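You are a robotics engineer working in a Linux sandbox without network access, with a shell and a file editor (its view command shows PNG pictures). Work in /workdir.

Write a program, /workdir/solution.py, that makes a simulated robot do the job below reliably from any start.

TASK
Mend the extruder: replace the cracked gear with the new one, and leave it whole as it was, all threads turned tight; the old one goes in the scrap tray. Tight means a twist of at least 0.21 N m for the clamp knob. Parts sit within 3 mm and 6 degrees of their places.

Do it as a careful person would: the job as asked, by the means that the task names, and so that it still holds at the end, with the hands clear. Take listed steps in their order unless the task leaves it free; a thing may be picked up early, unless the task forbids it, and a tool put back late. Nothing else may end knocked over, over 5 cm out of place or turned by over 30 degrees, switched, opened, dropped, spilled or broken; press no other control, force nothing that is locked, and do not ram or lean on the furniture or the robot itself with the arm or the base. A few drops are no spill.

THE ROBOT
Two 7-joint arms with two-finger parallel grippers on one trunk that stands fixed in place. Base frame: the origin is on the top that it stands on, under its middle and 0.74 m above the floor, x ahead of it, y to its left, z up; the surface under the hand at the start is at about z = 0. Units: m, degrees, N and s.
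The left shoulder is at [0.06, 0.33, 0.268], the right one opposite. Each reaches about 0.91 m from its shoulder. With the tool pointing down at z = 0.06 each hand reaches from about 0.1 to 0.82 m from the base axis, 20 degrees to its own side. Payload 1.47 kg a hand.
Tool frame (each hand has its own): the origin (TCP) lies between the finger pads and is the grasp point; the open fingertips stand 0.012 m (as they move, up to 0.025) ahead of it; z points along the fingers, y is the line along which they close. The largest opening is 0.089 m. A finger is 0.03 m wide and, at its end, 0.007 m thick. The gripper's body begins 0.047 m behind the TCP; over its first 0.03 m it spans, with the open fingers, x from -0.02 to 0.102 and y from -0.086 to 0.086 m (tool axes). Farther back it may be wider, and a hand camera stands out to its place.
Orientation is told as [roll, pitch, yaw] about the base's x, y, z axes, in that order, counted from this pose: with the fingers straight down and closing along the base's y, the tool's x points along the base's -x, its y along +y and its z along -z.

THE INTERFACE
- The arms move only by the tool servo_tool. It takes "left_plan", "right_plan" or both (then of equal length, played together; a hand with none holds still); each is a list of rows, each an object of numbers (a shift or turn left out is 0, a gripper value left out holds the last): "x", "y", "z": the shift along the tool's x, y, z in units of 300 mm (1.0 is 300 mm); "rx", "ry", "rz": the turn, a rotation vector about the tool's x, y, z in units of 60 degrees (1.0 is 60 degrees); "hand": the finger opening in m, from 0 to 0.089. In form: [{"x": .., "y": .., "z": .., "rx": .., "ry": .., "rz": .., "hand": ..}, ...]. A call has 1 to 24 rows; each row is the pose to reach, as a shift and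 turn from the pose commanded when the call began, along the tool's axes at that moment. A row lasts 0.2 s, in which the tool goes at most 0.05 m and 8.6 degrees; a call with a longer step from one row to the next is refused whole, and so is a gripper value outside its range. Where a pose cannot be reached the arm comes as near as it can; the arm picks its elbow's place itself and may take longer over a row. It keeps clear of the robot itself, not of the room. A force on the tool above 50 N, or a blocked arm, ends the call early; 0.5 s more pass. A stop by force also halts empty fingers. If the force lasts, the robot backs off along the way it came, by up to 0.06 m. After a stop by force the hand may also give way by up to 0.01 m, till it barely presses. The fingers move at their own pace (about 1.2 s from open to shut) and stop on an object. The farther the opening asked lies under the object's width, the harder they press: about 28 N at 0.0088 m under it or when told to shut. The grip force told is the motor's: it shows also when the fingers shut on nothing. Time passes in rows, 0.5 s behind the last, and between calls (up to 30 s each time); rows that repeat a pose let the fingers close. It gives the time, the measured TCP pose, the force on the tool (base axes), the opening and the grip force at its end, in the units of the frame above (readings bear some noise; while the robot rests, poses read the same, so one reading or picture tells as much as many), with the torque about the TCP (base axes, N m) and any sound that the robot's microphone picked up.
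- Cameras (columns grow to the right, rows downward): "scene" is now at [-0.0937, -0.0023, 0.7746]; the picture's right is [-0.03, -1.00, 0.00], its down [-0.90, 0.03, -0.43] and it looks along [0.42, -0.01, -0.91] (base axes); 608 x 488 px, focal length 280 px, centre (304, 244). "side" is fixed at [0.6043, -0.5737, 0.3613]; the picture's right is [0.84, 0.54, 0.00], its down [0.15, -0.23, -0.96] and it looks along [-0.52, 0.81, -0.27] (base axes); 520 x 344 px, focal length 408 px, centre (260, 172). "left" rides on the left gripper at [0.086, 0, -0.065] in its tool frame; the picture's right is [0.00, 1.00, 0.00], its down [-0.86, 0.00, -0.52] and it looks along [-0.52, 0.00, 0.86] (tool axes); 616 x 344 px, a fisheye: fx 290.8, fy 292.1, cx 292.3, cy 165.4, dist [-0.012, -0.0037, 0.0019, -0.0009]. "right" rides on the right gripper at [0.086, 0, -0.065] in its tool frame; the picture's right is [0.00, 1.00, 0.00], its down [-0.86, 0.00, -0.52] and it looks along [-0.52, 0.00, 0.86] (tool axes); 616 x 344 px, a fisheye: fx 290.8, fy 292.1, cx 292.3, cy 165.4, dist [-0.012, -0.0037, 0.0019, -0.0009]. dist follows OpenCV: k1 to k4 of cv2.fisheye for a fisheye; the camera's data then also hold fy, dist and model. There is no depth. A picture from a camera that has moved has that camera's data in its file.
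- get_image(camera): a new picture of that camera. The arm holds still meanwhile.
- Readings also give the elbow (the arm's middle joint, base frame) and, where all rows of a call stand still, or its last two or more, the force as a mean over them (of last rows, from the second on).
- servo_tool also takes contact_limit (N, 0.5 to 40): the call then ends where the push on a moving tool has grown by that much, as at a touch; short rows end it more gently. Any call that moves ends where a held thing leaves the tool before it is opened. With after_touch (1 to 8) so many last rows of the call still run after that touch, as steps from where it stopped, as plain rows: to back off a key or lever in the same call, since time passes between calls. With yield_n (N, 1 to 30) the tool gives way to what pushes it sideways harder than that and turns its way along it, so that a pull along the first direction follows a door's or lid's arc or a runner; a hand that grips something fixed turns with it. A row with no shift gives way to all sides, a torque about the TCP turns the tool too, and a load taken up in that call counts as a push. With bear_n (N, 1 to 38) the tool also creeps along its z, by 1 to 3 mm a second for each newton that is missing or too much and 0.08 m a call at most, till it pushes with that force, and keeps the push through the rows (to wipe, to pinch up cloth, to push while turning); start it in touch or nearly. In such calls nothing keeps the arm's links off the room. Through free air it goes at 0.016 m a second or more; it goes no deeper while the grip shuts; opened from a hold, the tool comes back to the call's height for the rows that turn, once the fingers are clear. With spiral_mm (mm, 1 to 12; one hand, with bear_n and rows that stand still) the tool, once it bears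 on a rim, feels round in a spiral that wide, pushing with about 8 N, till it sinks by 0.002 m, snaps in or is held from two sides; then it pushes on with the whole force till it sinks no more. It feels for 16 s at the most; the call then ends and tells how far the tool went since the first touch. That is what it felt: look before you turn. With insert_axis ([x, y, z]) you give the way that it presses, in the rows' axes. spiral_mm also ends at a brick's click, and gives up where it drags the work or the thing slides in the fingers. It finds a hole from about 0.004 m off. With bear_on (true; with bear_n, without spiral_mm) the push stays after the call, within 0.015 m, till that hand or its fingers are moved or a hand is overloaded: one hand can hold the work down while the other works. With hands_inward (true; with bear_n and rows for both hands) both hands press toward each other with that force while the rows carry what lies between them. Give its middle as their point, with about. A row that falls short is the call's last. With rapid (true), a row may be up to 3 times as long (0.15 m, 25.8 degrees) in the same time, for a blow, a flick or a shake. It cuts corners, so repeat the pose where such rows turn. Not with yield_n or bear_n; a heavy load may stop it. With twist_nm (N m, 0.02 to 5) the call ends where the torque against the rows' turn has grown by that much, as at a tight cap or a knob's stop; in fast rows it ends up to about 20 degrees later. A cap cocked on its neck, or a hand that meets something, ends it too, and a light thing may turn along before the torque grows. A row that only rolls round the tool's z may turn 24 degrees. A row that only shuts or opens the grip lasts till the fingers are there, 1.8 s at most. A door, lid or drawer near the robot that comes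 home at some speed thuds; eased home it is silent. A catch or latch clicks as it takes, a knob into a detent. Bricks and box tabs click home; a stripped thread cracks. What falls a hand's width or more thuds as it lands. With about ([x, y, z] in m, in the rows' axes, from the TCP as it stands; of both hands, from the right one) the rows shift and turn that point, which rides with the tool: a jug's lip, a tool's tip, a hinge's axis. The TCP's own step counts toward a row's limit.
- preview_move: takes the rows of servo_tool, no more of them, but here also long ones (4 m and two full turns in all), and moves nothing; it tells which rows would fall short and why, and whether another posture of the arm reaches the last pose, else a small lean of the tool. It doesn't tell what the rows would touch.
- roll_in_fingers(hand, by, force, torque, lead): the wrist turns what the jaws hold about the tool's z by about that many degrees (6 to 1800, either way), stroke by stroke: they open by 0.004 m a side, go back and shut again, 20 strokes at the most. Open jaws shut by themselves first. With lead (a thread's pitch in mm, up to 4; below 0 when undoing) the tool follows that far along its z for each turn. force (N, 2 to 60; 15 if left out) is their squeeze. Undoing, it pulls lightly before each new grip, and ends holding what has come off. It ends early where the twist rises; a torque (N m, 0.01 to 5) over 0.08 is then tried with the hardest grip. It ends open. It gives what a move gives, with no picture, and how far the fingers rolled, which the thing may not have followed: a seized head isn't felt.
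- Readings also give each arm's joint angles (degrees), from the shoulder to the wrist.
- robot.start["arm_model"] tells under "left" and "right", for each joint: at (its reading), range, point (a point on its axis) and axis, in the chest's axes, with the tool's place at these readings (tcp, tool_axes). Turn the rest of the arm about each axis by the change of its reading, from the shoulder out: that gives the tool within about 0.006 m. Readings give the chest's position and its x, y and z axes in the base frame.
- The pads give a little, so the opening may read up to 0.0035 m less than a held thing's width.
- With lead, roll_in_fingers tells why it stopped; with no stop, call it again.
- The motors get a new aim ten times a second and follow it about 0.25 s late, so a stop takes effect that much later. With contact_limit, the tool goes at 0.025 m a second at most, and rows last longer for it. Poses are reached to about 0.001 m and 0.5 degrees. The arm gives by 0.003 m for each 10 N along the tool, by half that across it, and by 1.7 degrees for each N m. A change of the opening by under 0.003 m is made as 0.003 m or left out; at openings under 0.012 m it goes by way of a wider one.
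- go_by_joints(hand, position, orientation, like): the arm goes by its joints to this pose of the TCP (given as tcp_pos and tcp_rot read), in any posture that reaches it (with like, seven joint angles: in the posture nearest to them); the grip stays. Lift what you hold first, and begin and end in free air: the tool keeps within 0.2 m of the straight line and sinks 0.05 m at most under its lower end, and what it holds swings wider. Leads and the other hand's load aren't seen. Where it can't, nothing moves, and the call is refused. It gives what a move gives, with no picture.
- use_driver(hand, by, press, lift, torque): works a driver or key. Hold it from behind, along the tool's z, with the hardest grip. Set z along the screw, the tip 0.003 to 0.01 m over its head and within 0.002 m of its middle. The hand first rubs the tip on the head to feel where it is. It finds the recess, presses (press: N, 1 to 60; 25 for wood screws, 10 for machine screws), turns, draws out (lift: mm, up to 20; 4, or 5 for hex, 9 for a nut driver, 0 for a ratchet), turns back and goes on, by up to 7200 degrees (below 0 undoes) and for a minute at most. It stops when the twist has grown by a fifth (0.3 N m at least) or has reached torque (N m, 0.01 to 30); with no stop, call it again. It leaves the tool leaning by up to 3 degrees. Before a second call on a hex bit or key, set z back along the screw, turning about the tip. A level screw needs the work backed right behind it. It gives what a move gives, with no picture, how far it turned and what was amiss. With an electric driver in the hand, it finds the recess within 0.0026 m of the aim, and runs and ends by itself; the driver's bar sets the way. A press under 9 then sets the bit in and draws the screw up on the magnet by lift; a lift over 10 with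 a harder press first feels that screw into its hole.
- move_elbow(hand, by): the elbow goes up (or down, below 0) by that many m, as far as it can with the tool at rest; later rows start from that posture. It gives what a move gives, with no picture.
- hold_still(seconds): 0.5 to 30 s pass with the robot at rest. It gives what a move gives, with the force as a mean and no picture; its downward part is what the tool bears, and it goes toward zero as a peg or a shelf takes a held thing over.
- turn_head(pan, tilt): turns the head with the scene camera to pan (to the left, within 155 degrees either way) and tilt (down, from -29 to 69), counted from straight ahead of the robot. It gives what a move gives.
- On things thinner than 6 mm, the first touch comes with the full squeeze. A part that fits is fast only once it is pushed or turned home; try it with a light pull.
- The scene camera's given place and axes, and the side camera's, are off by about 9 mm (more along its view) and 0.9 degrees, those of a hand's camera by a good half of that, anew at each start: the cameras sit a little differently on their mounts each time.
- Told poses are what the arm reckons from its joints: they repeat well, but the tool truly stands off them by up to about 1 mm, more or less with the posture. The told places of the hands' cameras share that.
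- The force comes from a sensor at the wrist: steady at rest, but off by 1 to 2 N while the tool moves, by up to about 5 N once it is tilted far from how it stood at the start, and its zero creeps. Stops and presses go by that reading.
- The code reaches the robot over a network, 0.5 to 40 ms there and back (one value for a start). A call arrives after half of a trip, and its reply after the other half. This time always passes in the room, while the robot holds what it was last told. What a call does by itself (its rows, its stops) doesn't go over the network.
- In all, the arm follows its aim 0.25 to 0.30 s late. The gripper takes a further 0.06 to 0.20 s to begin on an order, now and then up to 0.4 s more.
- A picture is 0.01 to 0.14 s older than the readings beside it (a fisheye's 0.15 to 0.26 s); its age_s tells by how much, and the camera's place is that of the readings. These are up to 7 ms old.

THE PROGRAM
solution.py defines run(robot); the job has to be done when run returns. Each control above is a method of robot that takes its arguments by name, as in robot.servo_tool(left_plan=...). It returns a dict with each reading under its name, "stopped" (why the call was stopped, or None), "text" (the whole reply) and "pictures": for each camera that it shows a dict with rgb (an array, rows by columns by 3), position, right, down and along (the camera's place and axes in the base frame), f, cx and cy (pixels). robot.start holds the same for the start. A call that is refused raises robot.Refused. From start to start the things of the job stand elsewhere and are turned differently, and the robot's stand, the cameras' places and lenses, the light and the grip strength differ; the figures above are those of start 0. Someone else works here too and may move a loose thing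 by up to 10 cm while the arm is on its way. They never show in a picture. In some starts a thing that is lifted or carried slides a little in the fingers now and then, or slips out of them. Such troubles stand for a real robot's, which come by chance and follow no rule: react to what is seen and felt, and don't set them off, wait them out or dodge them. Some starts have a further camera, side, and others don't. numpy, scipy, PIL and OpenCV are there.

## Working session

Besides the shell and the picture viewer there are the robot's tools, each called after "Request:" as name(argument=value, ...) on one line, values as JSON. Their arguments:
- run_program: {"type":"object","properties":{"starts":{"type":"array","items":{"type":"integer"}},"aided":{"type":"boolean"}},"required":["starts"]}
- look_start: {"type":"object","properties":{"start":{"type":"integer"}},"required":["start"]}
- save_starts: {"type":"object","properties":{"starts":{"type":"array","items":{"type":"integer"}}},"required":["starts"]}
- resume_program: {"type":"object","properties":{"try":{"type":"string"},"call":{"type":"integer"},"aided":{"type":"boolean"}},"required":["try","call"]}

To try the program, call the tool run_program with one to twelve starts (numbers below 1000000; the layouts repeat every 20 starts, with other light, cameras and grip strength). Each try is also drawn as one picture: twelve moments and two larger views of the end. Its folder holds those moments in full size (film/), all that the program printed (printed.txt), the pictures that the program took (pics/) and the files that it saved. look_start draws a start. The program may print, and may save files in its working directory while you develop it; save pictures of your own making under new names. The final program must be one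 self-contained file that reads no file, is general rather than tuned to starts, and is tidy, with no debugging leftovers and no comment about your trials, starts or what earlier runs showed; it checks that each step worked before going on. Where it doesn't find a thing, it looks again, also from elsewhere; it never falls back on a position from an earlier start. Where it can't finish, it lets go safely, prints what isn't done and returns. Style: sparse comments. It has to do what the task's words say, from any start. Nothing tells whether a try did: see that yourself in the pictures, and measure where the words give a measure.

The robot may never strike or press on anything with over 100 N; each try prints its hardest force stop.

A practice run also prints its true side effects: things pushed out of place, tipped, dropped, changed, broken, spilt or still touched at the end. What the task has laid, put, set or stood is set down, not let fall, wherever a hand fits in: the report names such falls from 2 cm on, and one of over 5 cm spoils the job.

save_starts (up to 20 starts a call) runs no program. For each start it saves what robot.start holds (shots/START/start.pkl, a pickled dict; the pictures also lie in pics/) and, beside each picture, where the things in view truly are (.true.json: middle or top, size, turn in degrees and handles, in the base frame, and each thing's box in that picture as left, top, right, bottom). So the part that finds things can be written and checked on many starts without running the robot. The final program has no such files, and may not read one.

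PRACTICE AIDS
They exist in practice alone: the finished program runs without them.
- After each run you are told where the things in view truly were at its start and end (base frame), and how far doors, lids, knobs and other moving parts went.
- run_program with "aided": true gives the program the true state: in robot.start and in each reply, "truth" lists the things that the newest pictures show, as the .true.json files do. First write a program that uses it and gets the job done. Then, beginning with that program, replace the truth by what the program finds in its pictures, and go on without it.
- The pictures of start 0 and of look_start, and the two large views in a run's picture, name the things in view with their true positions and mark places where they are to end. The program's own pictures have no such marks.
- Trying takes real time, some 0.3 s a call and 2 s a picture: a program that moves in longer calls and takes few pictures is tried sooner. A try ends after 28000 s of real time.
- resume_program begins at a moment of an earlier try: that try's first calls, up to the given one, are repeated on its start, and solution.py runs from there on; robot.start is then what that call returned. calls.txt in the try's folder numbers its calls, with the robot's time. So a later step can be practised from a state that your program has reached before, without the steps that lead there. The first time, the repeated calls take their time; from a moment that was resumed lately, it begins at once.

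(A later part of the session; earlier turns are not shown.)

View /workdir/v/scenes0.png

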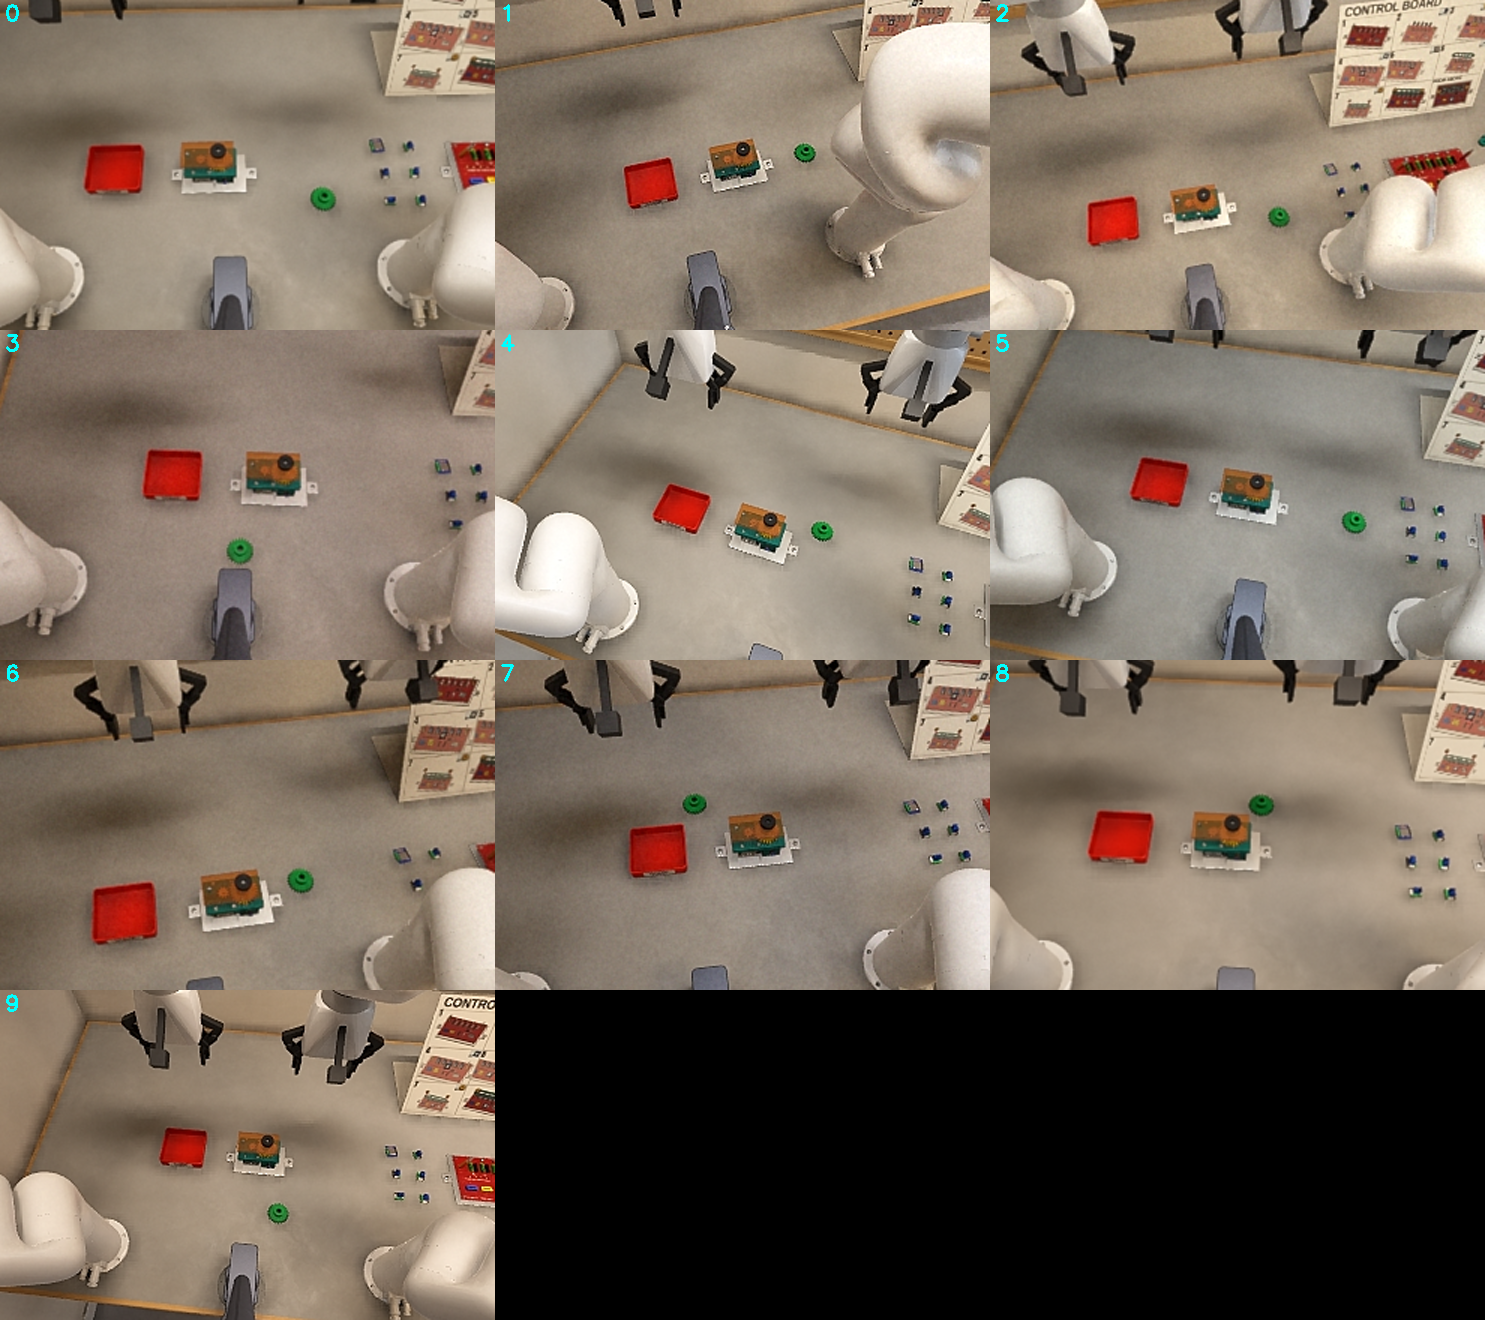

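View /workdir/v/scenes1.png

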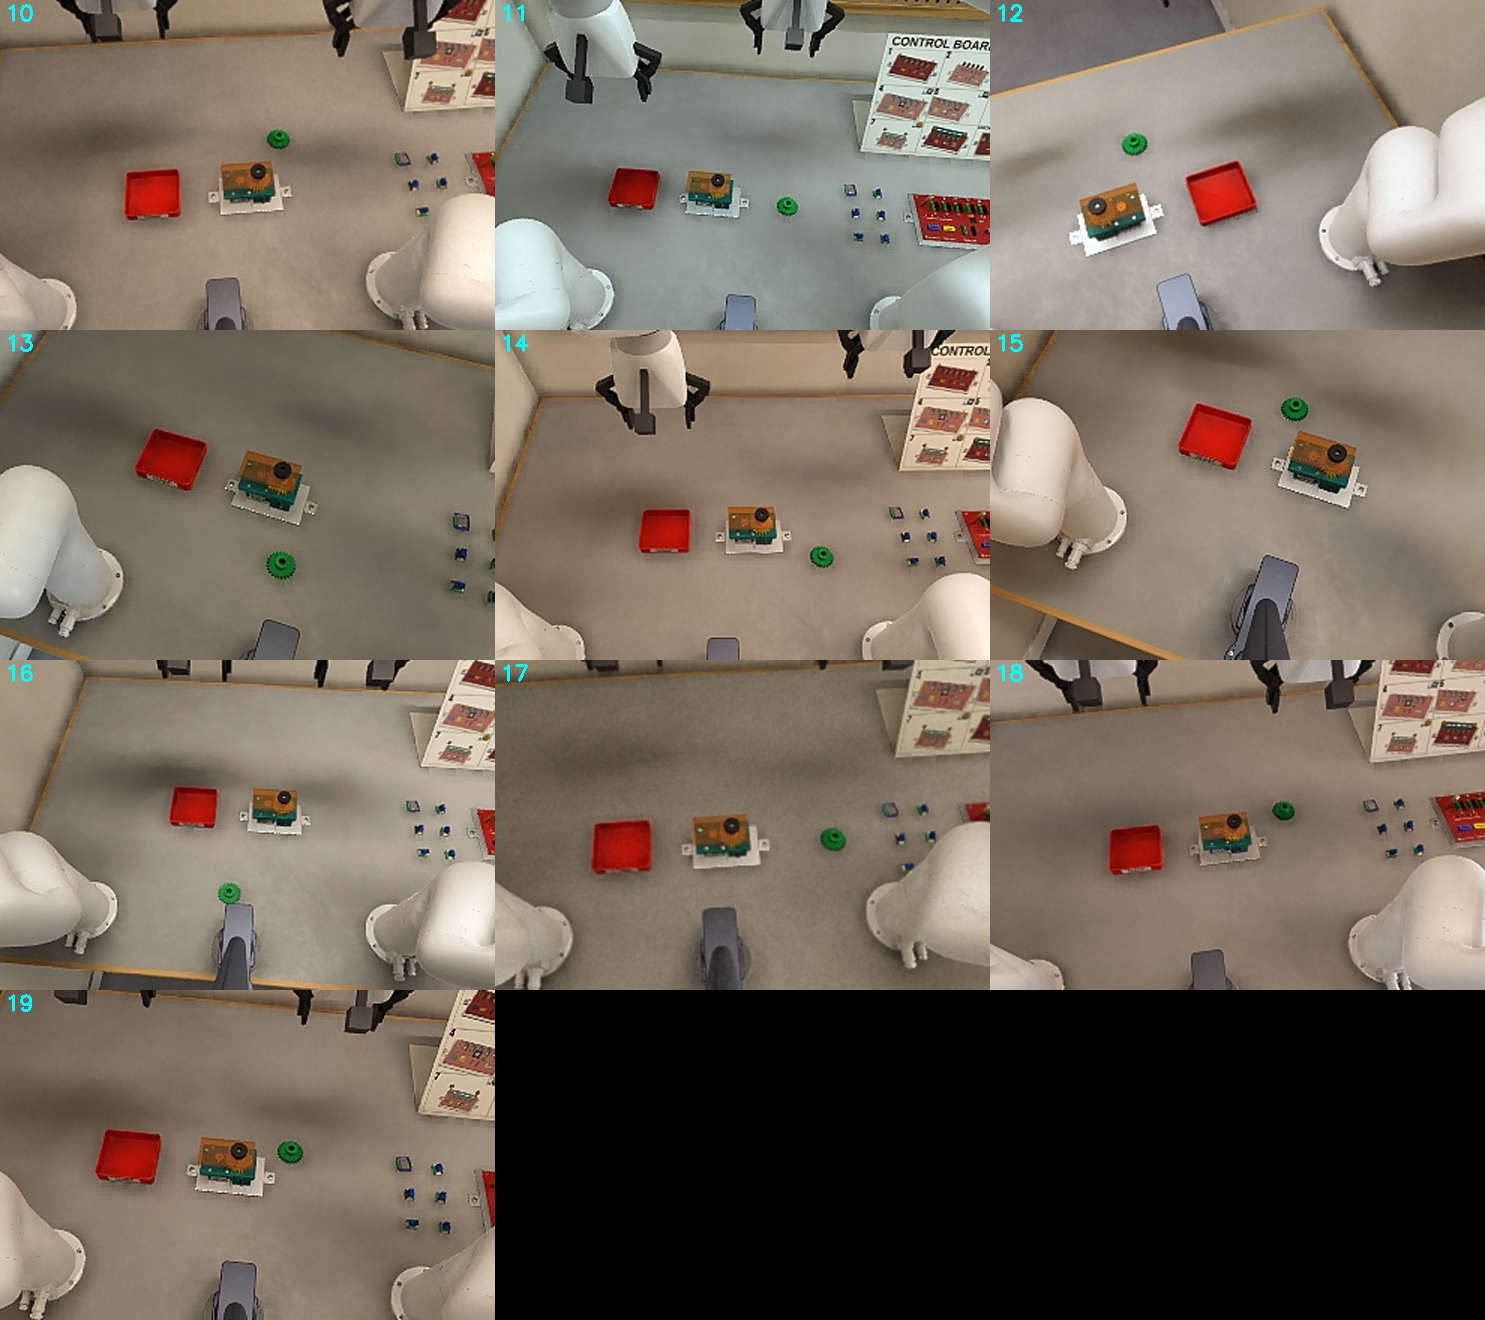

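View /workdir/v/sides.png

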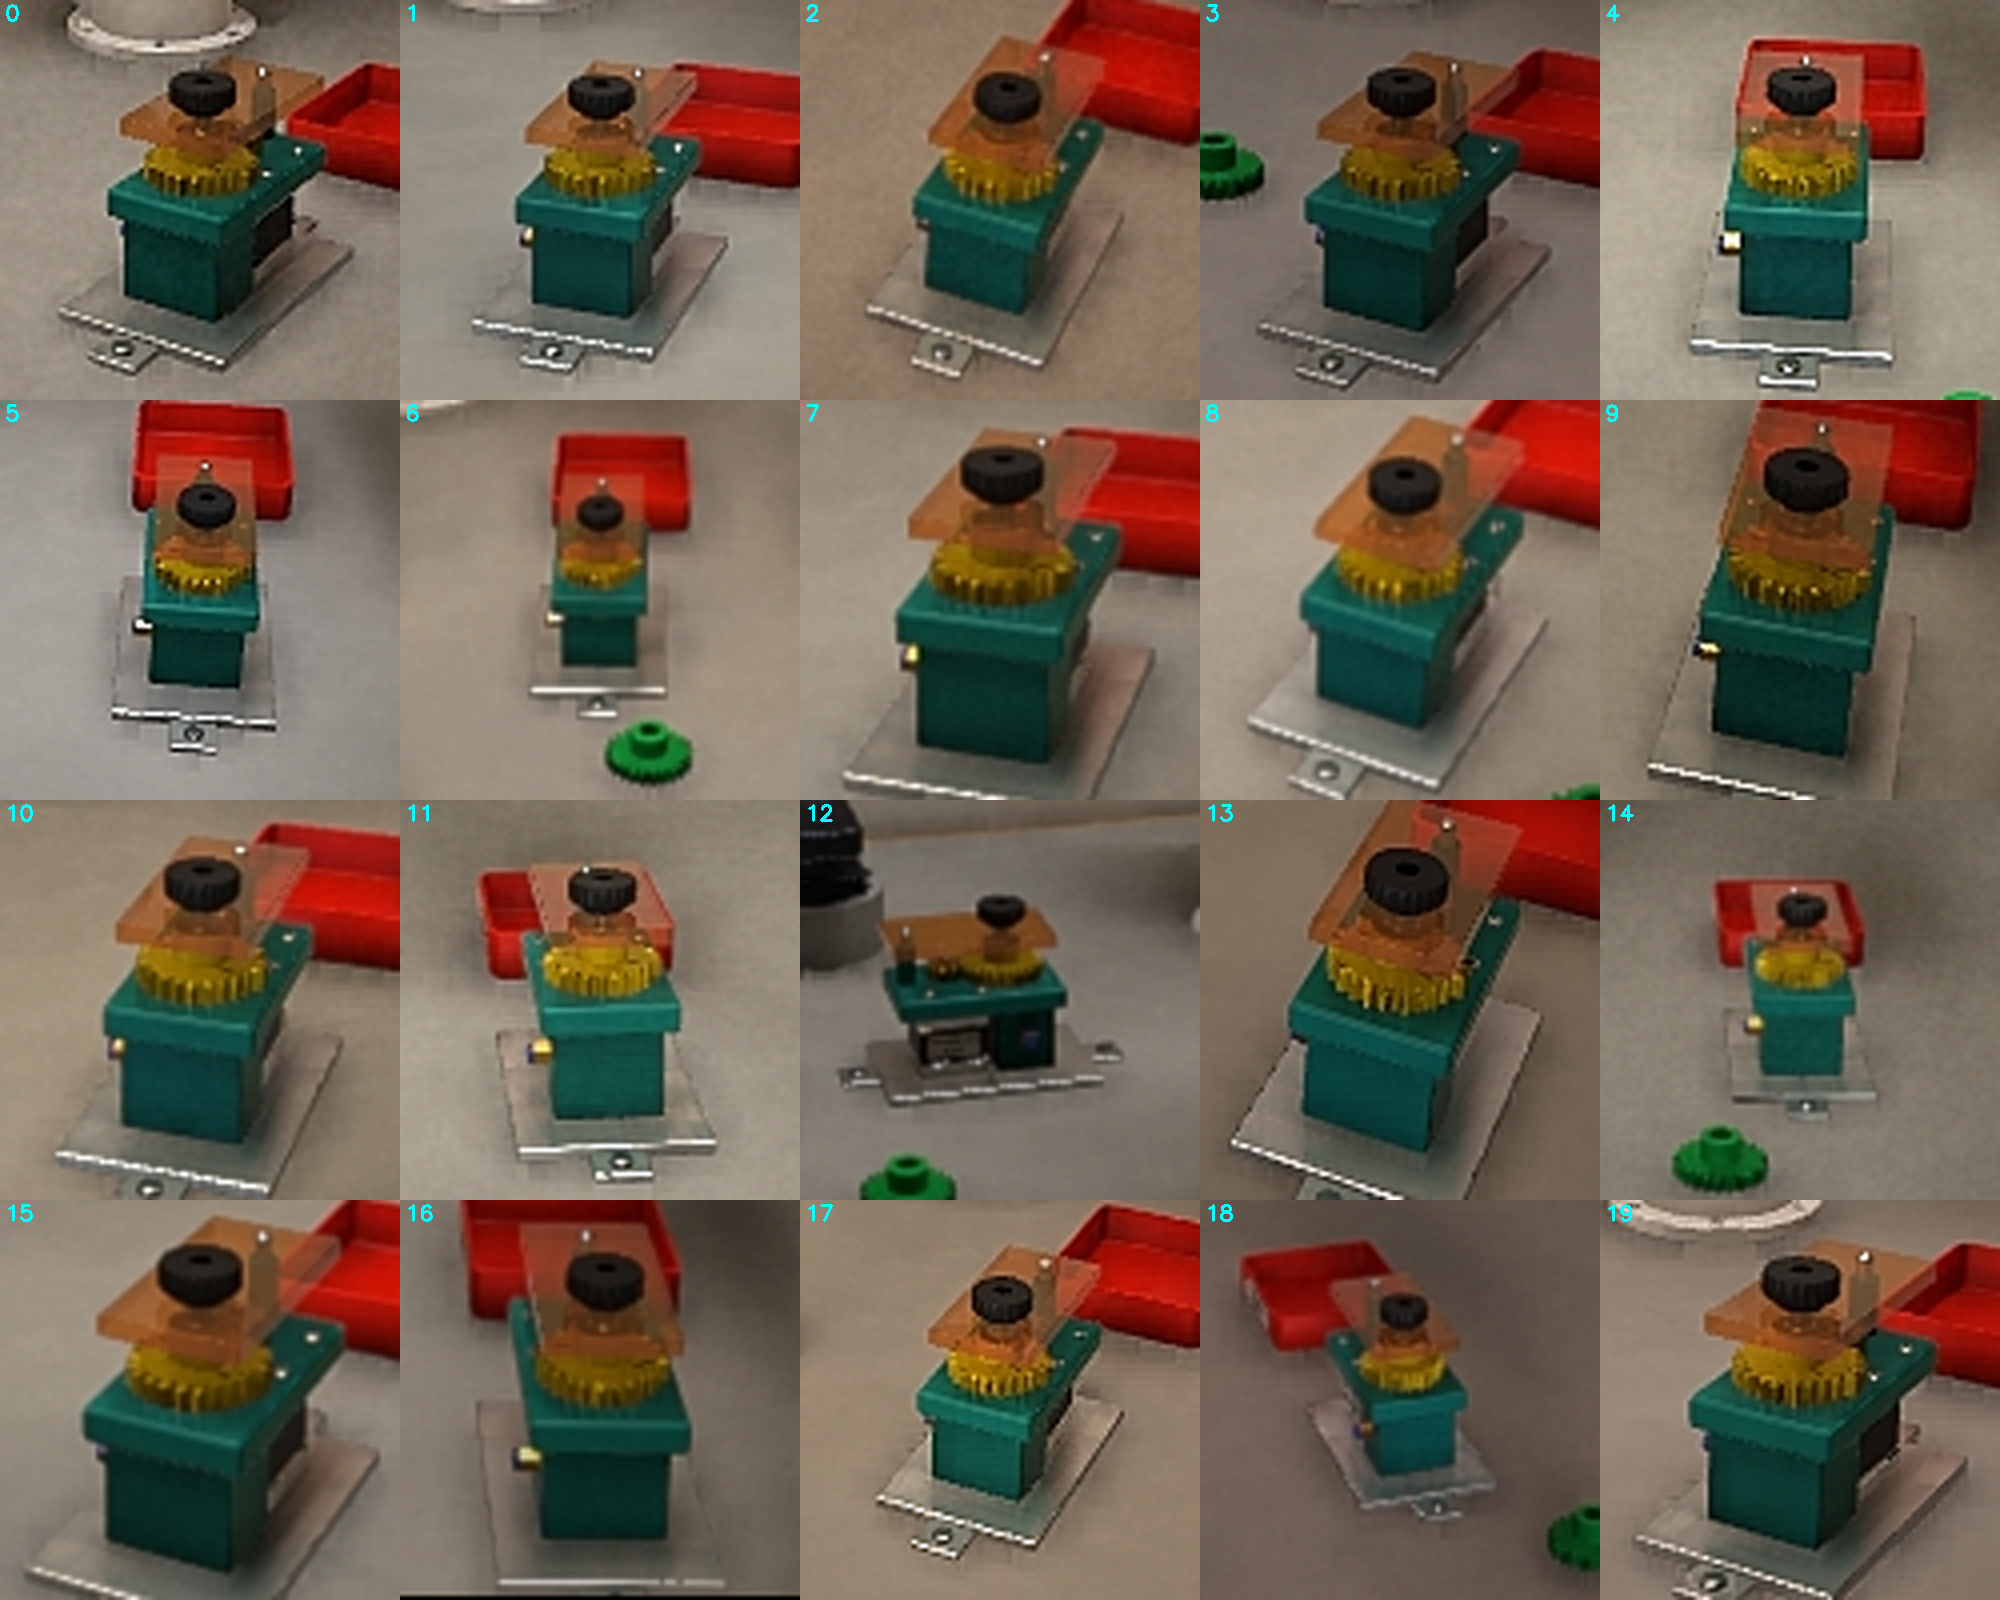

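```bash
cd /workdir; cat > lib.py <<'EOF'
import numpy as np, cv2, pickle
from scipy.spatial.transform import Rotation as Rot
DOWN = np.diag([-1.0, 1.0, -1.0])

def rot_of(rpy):
    return Rot.from_euler("xyz", rpy, degrees=True).as_matrix() @ DOWN

def rpy_of(R):
    return Rot.from_matrix(R @ DOWN).as_euler("xyz", degrees=True)

def down(yaw, pitch=0.0):
    return rot_of([0, pitch, yaw])

class Arm:
    def __init__(self, robot, side):
        self.robot, self.side = robot, side
        self.r = robot.start
        self.sync()
    def sync(self):
        self.p = self.pos.copy(); self.R = self.rot.copy()
    def get(self, k): return self.r[self.side + "_" + k]
    @property
    def pos(self): return np.array(self.get("tcp_pos"))
    @property
    def rot(self): return rot_of(self.get("tcp_rot"))
    def rows(self, p, R, n, hand=None):
        d = self.R.T @ (np.array(p) - self.p); w = Rot.from_matrix(self.R.T @ R).as_rotvec(degrees=True)
        out = []
        for i in range(1, n + 1):
            a, b = d * i / n / 0.3, w * i / n / 60
            row = dict(x=a[0], y=a[1], z=a[2], rx=b[0], ry=b[1], rz=b[2])
            row = {k: float(v) for k, v in row.items()}
            if hand is not None: row["hand"] = float(hand)
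            out.append(row)
        return out
    def servo(self, rows, **kw):
        self.r = self.robot.servo_tool(**{self.side + "_plan": rows}, **kw)
        return self.r
    def move(self, p=None, R=None, hand=None, step=0.04, turn=8.0, **kw):
        p = self.p if p is None else np.array(p, float); R = self.R if R is None else R
        while True:
            w = Rot.from_matrix(self.R.T @ R).as_rotvec(degrees=True)
            n = max(1, int(np.ceil(max(np.linalg.norm(p - self.p) / step, np.linalg.norm(w) / turn))))
            f = min(1, 24 / n)
            q = self.p + f * (p - self.p); Q = self.R @ Rot.from_rotvec(w * f, degrees=True).as_matrix()
            r = self.servo(self.rows(q, Q, min(n, 24), hand), **kw)
            self.p, self.R = q, Q
            if r["stopped"]:
                print("STOP", r["stopped"]); self.sync(); return r
            if f == 1: return r
    def grip(self, w):
        return self.servo([{"hand": float(w)}])
    def look(self, name=None):
        r = self.robot.get_image(camera=self.side)
        if name: pickle.dump(r, open(name + ".pkl", "wb"))
        return r["pictures"][self.side]
    def show(self, tag=""):
        print(tag, "t", self.r["clock"], "pos", self.get("tcp_pos"), "rot", self.get("tcp_rot"), "F", self.get("force"), "T", self.get("ft_torque"), "open", self.get("opening"), self.get("finger_force"), "J", self.get("joint angles"), "stop", self.r["stopped"])
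EOF
cat > t.py <<'EOF'

def run(robot):
    print([m for m in dir(robot) if not m.startswith('_')])
    T = {o["name"]: o for o in robot.start["truth"]}
    print(robot.start["truth"])
    a = Arm(robot, "right")
    k = np.array(T["clamp knob"]["centre"]); g = np.array(T["new gear"]["centre"])
    a.move([k[0], k[1]-0.1, 0.25], down(0)); print(a.r["text"]); print(list(a.r.keys())); print(list(a.r["pictures"]))
    a.move([k[0], k[1], 0.16], down(0)); a.show(); a.look("k1")
    a.move([k[0], k[1], 0.13], down(0)); a.show(); a.look("k2")
    a.move([k[0]+0.05, k[1]+0.02, 0.15], down(0, 31)); a.show(); a.look("k3")
    a.move([k[0], k[1], 0.16], down(0)); a.show()
    a.move([k[0]-0.02, k[1]+0.02, 0.14], down(0, 0)); a.show(); a.look("k4")
    a.move([g[0], g[1], 0.16], down(0)); a.show()
    a.move([g[0], g[1], 0.05], down(0)); a.show(); a.look("g1")
    a.move([g[0]+0.05, g[1], 0.06], down(0, 31)); a.show(); a.look("g2")
    a.move([g[0]+0.05, g[1], 0.2], down(0)); a.show()
EOF
cat lib.py t.py > solution.py
```

```text
(no output)
```

Request:
run_program(starts=[0], aided=true)

```text
start 0: the program ran to its end; ended at 14 s after 16 calls; force stops 0; side effects: none; picture: runs/002_start0/film.png
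truly, at the start (base frame, m): new gear middle [0.21, -0.185, 0.012], turned 141.0 degrees; gear guard middle [0.27, 0.039, 0.088], turned -90.0 degrees; clamp knob middle [0.27, 0.018, 0.099], turned -90.0 degrees; cracked gear middle [0.27, 0.018, 0.072], turned -82.0 degrees; scrap top [0.28, 0.23, 0.004], turned -90.0 degrees; scrap tray middle [0.28, 0.23, 0.014], turned -90.0 degrees; wireless module middle [0.325, -0.31, 0.007], turned -84.0 degrees; stepper driver middle [0.26, -0.315, 0.012], turned 90.0 degrees; stepper driver middle [0.32, -0.375, 0.012], turned -78.0 degrees; stepper driver middle [0.2, -0.315, 0.012], turned 0.0 degrees; stepper driver middle [0.26, -0.375, 0.012], turned -98.0 degrees
truly, at the end (base frame, m): new gear middle [0.21, -0.185, 0.012], turned 141.0 degrees; gear guard middle [0.27, 0.039, 0.088], turned -90.0 degrees; clamp knob middle [0.27, 0.018, 0.099], turned -90.0 degrees; cracked gear middle [0.27, 0.018, 0.072], turned -82.0 degrees; scrap top [0.28, 0.23, 0.004], turned -90.0 degrees; stepper driver middle [0.26, -0.315, 0.012], turned 90.0 degrees; stepper driver middle [0.2, -0.315, 0.012], turned 0.0 degrees; wireless module middle [0.325, -0.31, 0.007], turned -84.0 degrees; stepper driver middle [0.26, -0.375, 0.012], turned -98.0 degrees; stepper driver middle [0.2, -0.375, 0.012], turned -90.0 degrees; stepper driver middle [0.32, -0.375, 0.012], turned -78.0 degrees; scrap tray middle [0.28, 0.23, 0.014], turned -90.0 degrees
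0.429, 0.543]
right_tcp_pos: [0.2694, -0.0822, 0.2498]
right_tcp_rot: [-0.1, -0.1, -0.1]
right_force: [0.1, 0.0, 0.1]
right_ft_torque: [0.0, 0.03, 0.0]
right_opening: 0.0889
right_finger_force: 0.1
right_joint angles: [65.5, -30.4, -13.3, 140.7, -7.3, 69.3, -123.3]
right_elbow: [0.0278, -0.4298, 0.5471]
right joints allow a turn about the tool's z of: [350.0, -120.0]
chest position: [0.0, -0.0002, 0.268]
chest axes: [[1.0, 0.0, 0.0], [0.0, 1.0, 0.0], [0.0, 0.0, 1.0]]
head pan, tilt: [-2.0, 64.8]
['stopped', 'text', 'clock', 'left_tcp_pos', 'left_tcp_rot', 'left_force', 'left_ft_torque', 'left_opening', 'left_finger_force', 'left_joint angles', 'left_elbow', 'right_tcp_pos', 'right_tcp_rot', 'right_force', 'right_ft_torque', 'right_opening', 'right_finger_force', 'right_joint angles', 'right_elbow', "right joints allow a turn about the tool's z of", 'chest position', 'chest axes', 'head pan, tilt', 'truth', 'pictures']
[]
 t 3.0 pos [0.2701, 0.0175, 0.1594] rot [-0.2, 0.0, 0.0] F [0.0, 0.1, 0.4] T [0.01, -0.02, 0.01] open 0.0889 0.1 J [69.7, -6.9, -10.7, 136.4, -1.8, 50.6, -119.7] stop None
 t 3.8 pos [0.2698, 0.0176, 0.1306] rot [0.0, 0.0, 0.0] F [0.2, 0.3, 0.5] T [-0.03, 0.03, 0.0] open 0.0889 0.0 J [69.5, -3.9, -10.6, 138.7, -1.0, 45.2, -120.3] stop None
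 t 5.3 pos [0.3199, 0.0376, 0.1502] rot [0.2, 30.9, 0.2] F [-1.3, 0.4, -0.1] T [-0.04, -0.16, 0.02] open 0.0889 0.0 J [60.1, 19.0, -17.9, 107.1, 26.3, 80.4, -148.6] stop None
 t 6.7 pos [0.2697, 0.0176, 0.1602] rot [0.2, -0.2, -0.1] F [0.0, -0.2, 0.3] T [0.03, 0.0, -0.01] open 0.0889 0.0 J [70.9, -7.3, -11.8, 136.7, -2.0, 50.2, -119.4] stop None
 t 7.4 pos [0.2496, 0.0379, 0.1404] rot [0.0, -0.1, -0.1] F [0.1, -0.1, 0.8] T [0.02, 0.01, 0.01] open 0.0889 0.0 J [72.5, -3.6, -9.6, 136.5, -1.0, 47.0, -116.4] stop None
 t 9.2 pos [0.21, -0.1852, 0.1599] rot [0.4, -0.2, -0.1] F [0.4, 0.2, 0.2] T [-0.03, 0.05, 0.0] open 0.0889 0.1 J [59.2, -57.5, -15.5, 169.7, -14.1, 67.1, -123.7] stop None
 t 10.4 pos [0.2097, -0.1852, 0.0499] rot [-0.1, 0.1, -0.1] F [-0.4, -0.3, 0.1] T [0.06, -0.05, 0.01] open 0.0889 0.1 J [56.8, -35.0, -20.9, 180.1, -20.9, 35.1, -123.1] stop None
 t 12.0 pos [0.2599, -0.1849, 0.0604] rot [0.1, 31.3, 0.2] F [-1.4, 0.6, -0.3] T [-0.07, -0.17, 0.04] open 0.0889 0.1 J [73.8, -1.0, -48.5, 149.3, 14.0, 60.7, -164.7] stop None
 t 13.6 pos [0.26, -0.1854, 0.2007] rot [0.1, -0.1, -0.1] F [-0.2, 0.0, 0.1] T [0.0, -0.03, 0.0] open 0.0889 0.1 J [60.7, -49.7, -21.7, 158.4, -17.5, 69.9, -127.4] stop None
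```

```bash
cd /workdir; ls runs/002_start0 runs/002_start0/*/; head -c 1500 runs/002_start0/printed.txt; cat runs/002_start0/calls.txt | cut -c1-200; python3 -c "
import cv2,glob,numpy as np
fs=sorted(glob.glob('runs/002_start0/pics/*right.png'));print(fs)
ims=[cv2.resize(cv2.imread(f),None,fx=1.5,fy=1.5,interpolation=cv2.INTER_CUBIC) for f in fs[-6:]]
cv2.imwrite('v/a.png',np.vstack([np.hstack(ims[i:i+2]) for i in (0,2,4)]))
"
```

```text
runs/002_start0:
calls.txt
film
film.png
g1.pkl
g2.pkl
k1.pkl
k2.pkl
k3.pkl
k4.pkl
pics
printed.txt
solution.py

runs/002_start0/film/:
00_0s.png
01_0s.png
02_5s.png
03_5s.png
04_5s.png
05_5s.png
06_10s.png
07_10s.png
08_10s.png
09_10s.png
10_14s.png
11_14s.png

runs/002_start0/pics/:
000_left.json
000_left.png
000_right.json
000_right.png
000_scene.json
000_scene.png
000_side.json
000_side.png
003_right.json
003_right.png
005_right.json
005_right.png
008_right.json
008_right.png
011_right.json
011_right.png
015_right.json
015_right.png
017_right.json
017_right.png
['Refused', 'start']
[{'name': 'new gear', 'centre': [0.21, -0.185, 0.012], 'size': [0.051, 0.051, 0.023], 'yaw': 141.0, 'tilt': 0, 'foot_top_z': [0.0, 0.023]}, {'name': 'gear guard', 'centre': [0.27, 0.039, 0.088], 'size': [0.098, 0.052, 0.008], 'yaw': -90.0, 'tilt': 0, 'foot_top_z': [0.084, 0.092]}, {'name': 'clamp knob', 'centre': [0.27, 0.018, 0.099], 'size': [0.03, 0.03, 0.014], 'yaw': -90.0, 'tilt': 0, 'foot_top_z': [0.092, 0.106]}, {'name': 'cracked gear', 'centre': [0.27, 0.018, 0.072], 'size': [0.051, 0.051, 0.023], 'yaw': -82.0, 'tilt': 0, 'foot_top_z': [0.06, 0.083]}, {'name': 'scrap', 'top': [0.28, 0.23, 0.004], 'size': [0.104, 0.094], 'yaw': -90.0}, {'name': 'scrap tray', 'centre': [0.28, 0.23, 0.014], 'size': [0.11, 0.1, 0.028], 'yaw': -90.0, 'tilt': 0, 'foot_top_z':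 [0.0, 0.028]}, {'name': 'wireless module', 'centre': [0.325, -0.31, 0.007], 'size': [0.026, 0.032, 0.014], 'yaw': -84.0, 'tilt': 0, 'foot_top_z': [0.0, 0.014]}, {'name': 'stepper driver', 'centre': [0.26, -0.315, 0.012], 'size': [0.015, 0.02, 0.024], 'yaw': 90.0, 'tilt': 0, 'foot_top_z': [0.0, 0.024]}, {'name': 'stepper driver', 'centre': [0.32, -0.375, 0.012], 'size': [0.015, 0.02, 0.024], 'yaw': -78.0, 'tilt': 0, 'foot_top_z': [0.0, 0.024]}, {'name': 'stepper driver', 'centre': [0.2, -0.315, 0.012], 'size': [0.015, 0.02, 0.024], 'yaw': 0.0, 'tilt': 0, 'foot_top_z': [0.0, 0.024]}, {'name': 'stepper driver', 'centre': [0.26, -0.375, 0.012], 'size': [0.015, 0.02, 0.024], 'yaw': -98.0, 'tilt': 0, 'foo1 1.6 s servo_tool
2 3.0 s servo_tool
3 3.0 s get_image
4 3.8 s servo_tool
5 3.8 s get_image
6 5.3 s servo_tool
7 5.3 s get_image
8 6.7 s servo_tool
9 7.4 s servo_tool
10 7.5 s get_image
11 9.2 s servo_tool
12 10.4 s servo_tool
13 10.4 s get_image
14 12.0 s servo_tool
15 12.0 s get_image
16 13.6 s servo_tool
['runs/002_start0/pics/000_right.png', 'runs/002_start0/pics/003_right.png', 'runs/002_start0/pics/005_right.png', 'runs/002_start0/pics/008_right.png', 'runs/002_start0/pics/011_right.png', 'runs/002_start0/pics/015_right.png', 'runs/002_start0/pics/017_right.png']
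```

View /workdir/v/a.png

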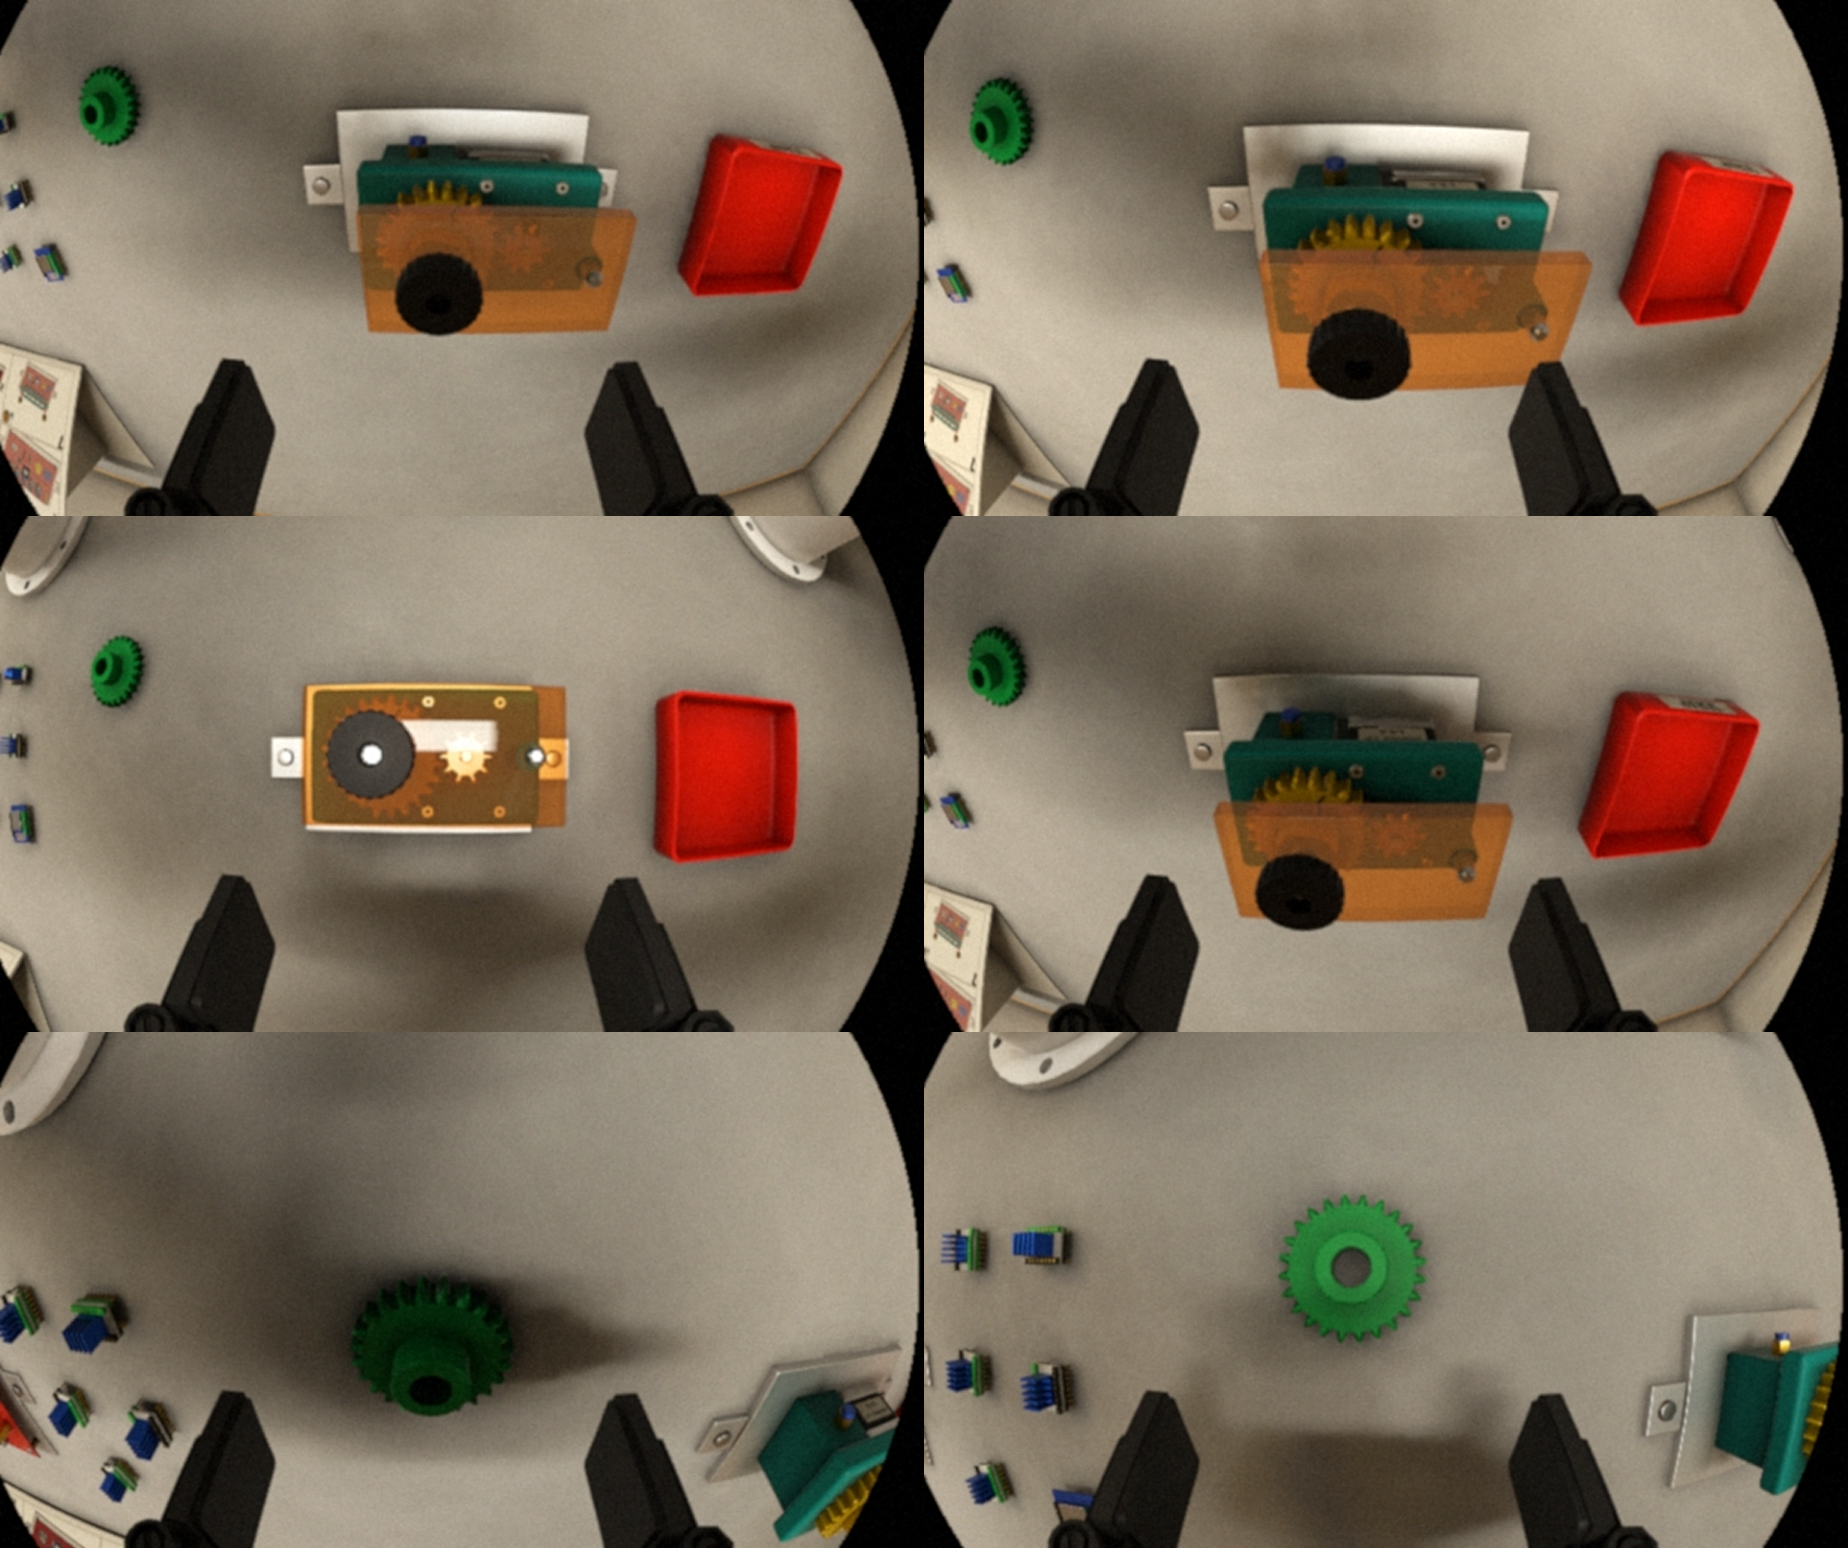

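```bash
cd /workdir; cat > t.py <<'EOF'

def run(robot):
    T = {o["name"]: o for o in robot.start["truth"]}
    a = Arm(robot, "right")
    k = np.array(T["clamp knob"]["centre"]); g = np.array(T["new gear"]["centre"])
    a.move([0.38, -0.12, 0.2], down(0))
    a.move([0.38, -0.12, 0.04], down(0))
    for w in (0.089, 0.07, 0.06, 0.052, 0.04, 0.03, 0.02, 0.0):
        a.grip(w); a.show("grip")
        a.move([0.38, -0.12, 0.0], step=0.002, contact_limit=3); a.show(f"touch {w}")
        a.move([0.38, -0.12, 0.032])
        a.look(f"f{int(w*1000)}")
    a.move([0.38, -0.12, 0.2], hand=0.045)
    a.move([k[0], k[1], 0.16])
    a.move([k[0], k[1], 0.119], step=0.01); a.show("at knob")
    a.look("k0")
    a.grip(0.025); a.show("grip")
    a.look("k1")
    a.r = robot.roll_in_fingers(hand="right", by=-360, force=30, lead=-1.0, torque=1.0); print(a.r["text"])
    a.sync(); a.look("k2"); print([o for o in a.r.get("truth", []) if "knob" in o["name"]])
    print([o for o in robot.get_image(camera="side")["truth"] if "knob" in o["name"]])
EOF
cat lib.py t.py > solution.py
```

```text
(no output)
```

Request:
run_program(starts=[0], aided=true)

```text
start 0: the program ran to its end; ended at 76 s after 43 calls; force stops 0; side effects: none; picture: runs/003_start0/film.png
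truly, at the start (base frame, m): new gear middle [0.21, -0.185, 0.012], turned 141.0 degrees; gear guard middle [0.27, 0.039, 0.088], turned -90.0 degrees; clamp knob middle [0.27, 0.018, 0.099], turned -90.0 degrees; cracked gear middle [0.27, 0.018, 0.072], turned -82.0 degrees; scrap top [0.28, 0.23, 0.004], turned -90.0 degrees; scrap tray middle [0.28, 0.23, 0.014], turned -90.0 degrees; wireless module middle [0.325, -0.31, 0.007], turned -84.0 degrees; stepper driver middle [0.26, -0.315, 0.012], turned 90.0 degrees; stepper driver middle [0.32, -0.375, 0.012], turned -78.0 degrees; stepper driver middle [0.2, -0.315, 0.012], turned 0.0 degrees; stepper driver middle [0.26, -0.375, 0.012], turned -98.0 degrees
truly, at the end (base frame, m): new gear middle [0.21, -0.185, 0.012], turned 141.0 degrees; gear guard middle [0.27, 0.039, 0.088], turned -90.0 degrees; clamp knob middle [0.27, 0.018, 0.1], turned -90.0 degrees; cracked gear middle [0.27, 0.018, 0.072], turned -82.0 degrees; scrap top [0.28, 0.23, 0.004], turned -90.0 degrees; scrap tray middle [0.28, 0.23, 0.014], turned -90.0 degrees; stepper driver middle [0.26, -0.315, 0.012], turned 90.0 degrees; wireless module middle [0.325, -0.31, 0.007], turned -84.0 degrees; stepper driver middle [0.2, -0.315, 0.012], turned 0.0 degrees; stepper driver middle [0.26, -0.375, 0.012], turned -98.0 degrees; stepper driver middle [0.32, -0.375, 0.012], turned -78.0 degrees; stepper driver middle [0.2, -0.375, 0.012], turned -90.0 degrees
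's line, as far along as the tool got
touch 0.02 t 30.5 pos [0.3799, -0.1195, 0.0253] rot [0.0, -0.1, 0.0] F [-0.2, 0.3, 1.0] T [-0.03, -0.05, 0.0] open 0.0199 0.1 J [62.3, 9.2, -27.4, 147.1, 9.9, 25.0, -153.9] stop stopped in row 5 (right hand): the force on the tool changed by as much as was asked; the commanded pose now lies on the row's line, as far along as the tool got
grip t 32.6 pos [0.3799, -0.1198, 0.0318] rot [0.0, -0.1, 0.0] F [0.2, -0.2, 0.5] T [0.03, 0.02, 0.0] open 0.0 22.5 J [62.5, 7.8, -28.0, 147.1, 8.3, 26.1, -152.8] stop None
STOP stopped in row 6 (right hand): the force on the tool changed by as much as was asked; the commanded pose now lies on the row's line, as far along as the tool got
touch 0.0 t 34.3 pos [0.3798, -0.1195, 0.0244] rot [0.0, -0.1, 0.0] F [0.4, -0.1, 0.9] T [0.05, 0.03, 0.0] open 0.0 22.9 J [61.9, 9.3, -27.1, 147.1, 10.0, 24.9, -154.0] stop stopped in row 6 (right hand): the force on the tool changed by as much as was asked; the commanded pose now lies on the row's line, as far along as the tool got
at knob t 40.6 pos [0.2714, 0.017, 0.1189] rot [-0.2, 0.0, 0.0] F [-0.1, 0.0, 0.3] T [0.0, -0.03, 0.0] open 0.0456 0.1 J [69.4, -2.4, -10.8, 139.2, -0.7, 43.3, -120.7] stop None
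grip t 42.0 pos [0.2713, 0.018, 0.1202] rot [0.0, -0.1, 0.0] F [0.0, 2.9, 0.3] T [0.0, 0.0, -0.01] open 0.03 18.3 J [69.5, -2.6, -10.7, 139.2, -0.7, 43.2, -120.7] stop None
clock: 76.0
left_tcp_pos: [0.3443, 0.1872, 0.3744]
left_tcp_rot: [0.0, 0.0, 0.0]
left_force: [0.1, 0.1, 0.1]
left_mean force: [0.04, 0.07, 0.02]
left_ft_torque: [-0.01, 0.01, 0.01]
left_opening: 0.0889
left_finger_force: 0.2
left_joint angles: [51.9, -32.0, -17.4, 120.6, -9.1, 90.3, -143.0]
left_elbow: [0.0032, 0.429, 0.543]
right_tcp_pos: [0.2701, 0.0179, 0.1209]
right_tcp_rot: [0.1, -0.1, -0.1]
right_force: [-0.3, 0.1, 0.4]
right_mean force: [-0.27, 0.02, 0.4]
right_ft_torque: [-0.01, -0.05, 0.0]
right_opening: 0.0449
right_finger_force: 0.0
right_joint angles: [53.4, -2.8, 5.5, 139.4, 0.3, 43.3, -121.2]
right_elbow: [0.079, -0.2961, 0.5631]
chest position: [0.0, -0.0002, 0.268]
chest axes: [[1.0, 0.0, 0.0], [0.0, 1.0, 0.0], [0.0, 0.0, 1.0]]
head pan, tilt: [-2.0, 64.8]
fingers rolled: -360.0
strokes: 3
[{'name': 'clamp knob', 'centre': [0.27, 0.018, 0.1], 'size': [0.03, 0.03, 0.014], 'yaw': -90.0, 'tilt': 0, 'foot_top_z': [0.093, 0.107]}]
[{'name': 'clamp knob', 'centre': [0.27, 0.018, 0.1], 'size': [0.03, 0.03, 0.014], 'yaw': -90.0, 'tilt': 0, 'foot_top_z': [0.093, 0.107]}]
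```

```bash
cd /workdir; grep -E "^touch" runs/003_start0/printed.txt | cut -c1-130;  python3 -c "
import cv2,glob,numpy as np
fs=sorted(glob.glob('runs/003_start0/pics/*right.png'));print(fs)
ims=[cv2.imread(f) for f in fs[-4:]]
cv2.imwrite('v/a.png',np.vstack([np.hstack(ims[i:i+2]) for i in (0,2)]))
"
```

```text
touch 0.089 t 7.7 pos [0.3794, -0.1201, 0.0125] rot [0.0, 0.0, 0.0] F [0.5, 0.1, 1.2] T [-0.04, 0.05, 0.02] open 0.0889 0.5 J [63.
touch 0.07 t 12.4 pos [0.3802, -0.1202, 0.0187] rot [0.0, 0.0, 0.0] F [0.0, -0.3, 0.9] T [0.03, 0.03, 0.0] open 0.0698 0.2 J [63.4
touch 0.06 t 16.2 pos [0.3804, -0.1199, 0.0213] rot [0.0, -0.1, 0.0] F [0.0, 0.3, 0.8] T [-0.05, 0.0, 0.0] open 0.0601 0.0 J [63.2
touch 0.052 t 19.8 pos [0.3802, -0.1201, 0.0227] rot [0.0, -0.1, 0.0] F [0.1, 0.1, 0.6] T [0.0, -0.02, 0.01] open 0.0519 0.1 J [63
touch 0.04 t 23.4 pos [0.3798, -0.1197, 0.0243] rot [0.0, -0.1, 0.0] F [0.0, 0.0, 1.0] T [0.0, -0.02, 0.0] open 0.0402 0.0 J [62.7
touch 0.03 t 27.0 pos [0.3798, -0.1206, 0.0253] rot [0.0, -0.1, 0.0] F [0.0, 0.1, 0.8] T [0.01, -0.03, 0.0] open 0.03 0.1 J [62.5,
touch 0.02 t 30.5 pos [0.3799, -0.1195, 0.0253] rot [0.0, -0.1, 0.0] F [-0.2, 0.3, 1.0] T [-0.03, -0.05, 0.0] open 0.0199 0.1 J [6
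touch 0.0 t 34.3 pos [0.3798, -0.1195, 0.0244] rot [0.0, -0.1, 0.0] F [0.4, -0.1, 0.9] T [0.05, 0.03, 0.0] open 0.0 22.9 J [61.9, 
['runs/003_start0/pics/000_right.png', 'runs/003_start0/pics/007_right.png', 'runs/003_start0/pics/012_right.png', 'runs/003_start0/pics/016_right.png', 'runs/003_start0/pics/021_right.png', 'runs/003_start0/pics/025_right.png', 'runs/003_start0/pics/030_right.png', 'runs/003_start0/pics/035_right.png', 'runs/003_start0/pics/039_right.png', 'runs/003_start0/pics/044_right.png', 'runs/003_start0/pics/047_right.png', 'runs/003_start0/pics/050_right.png']
```

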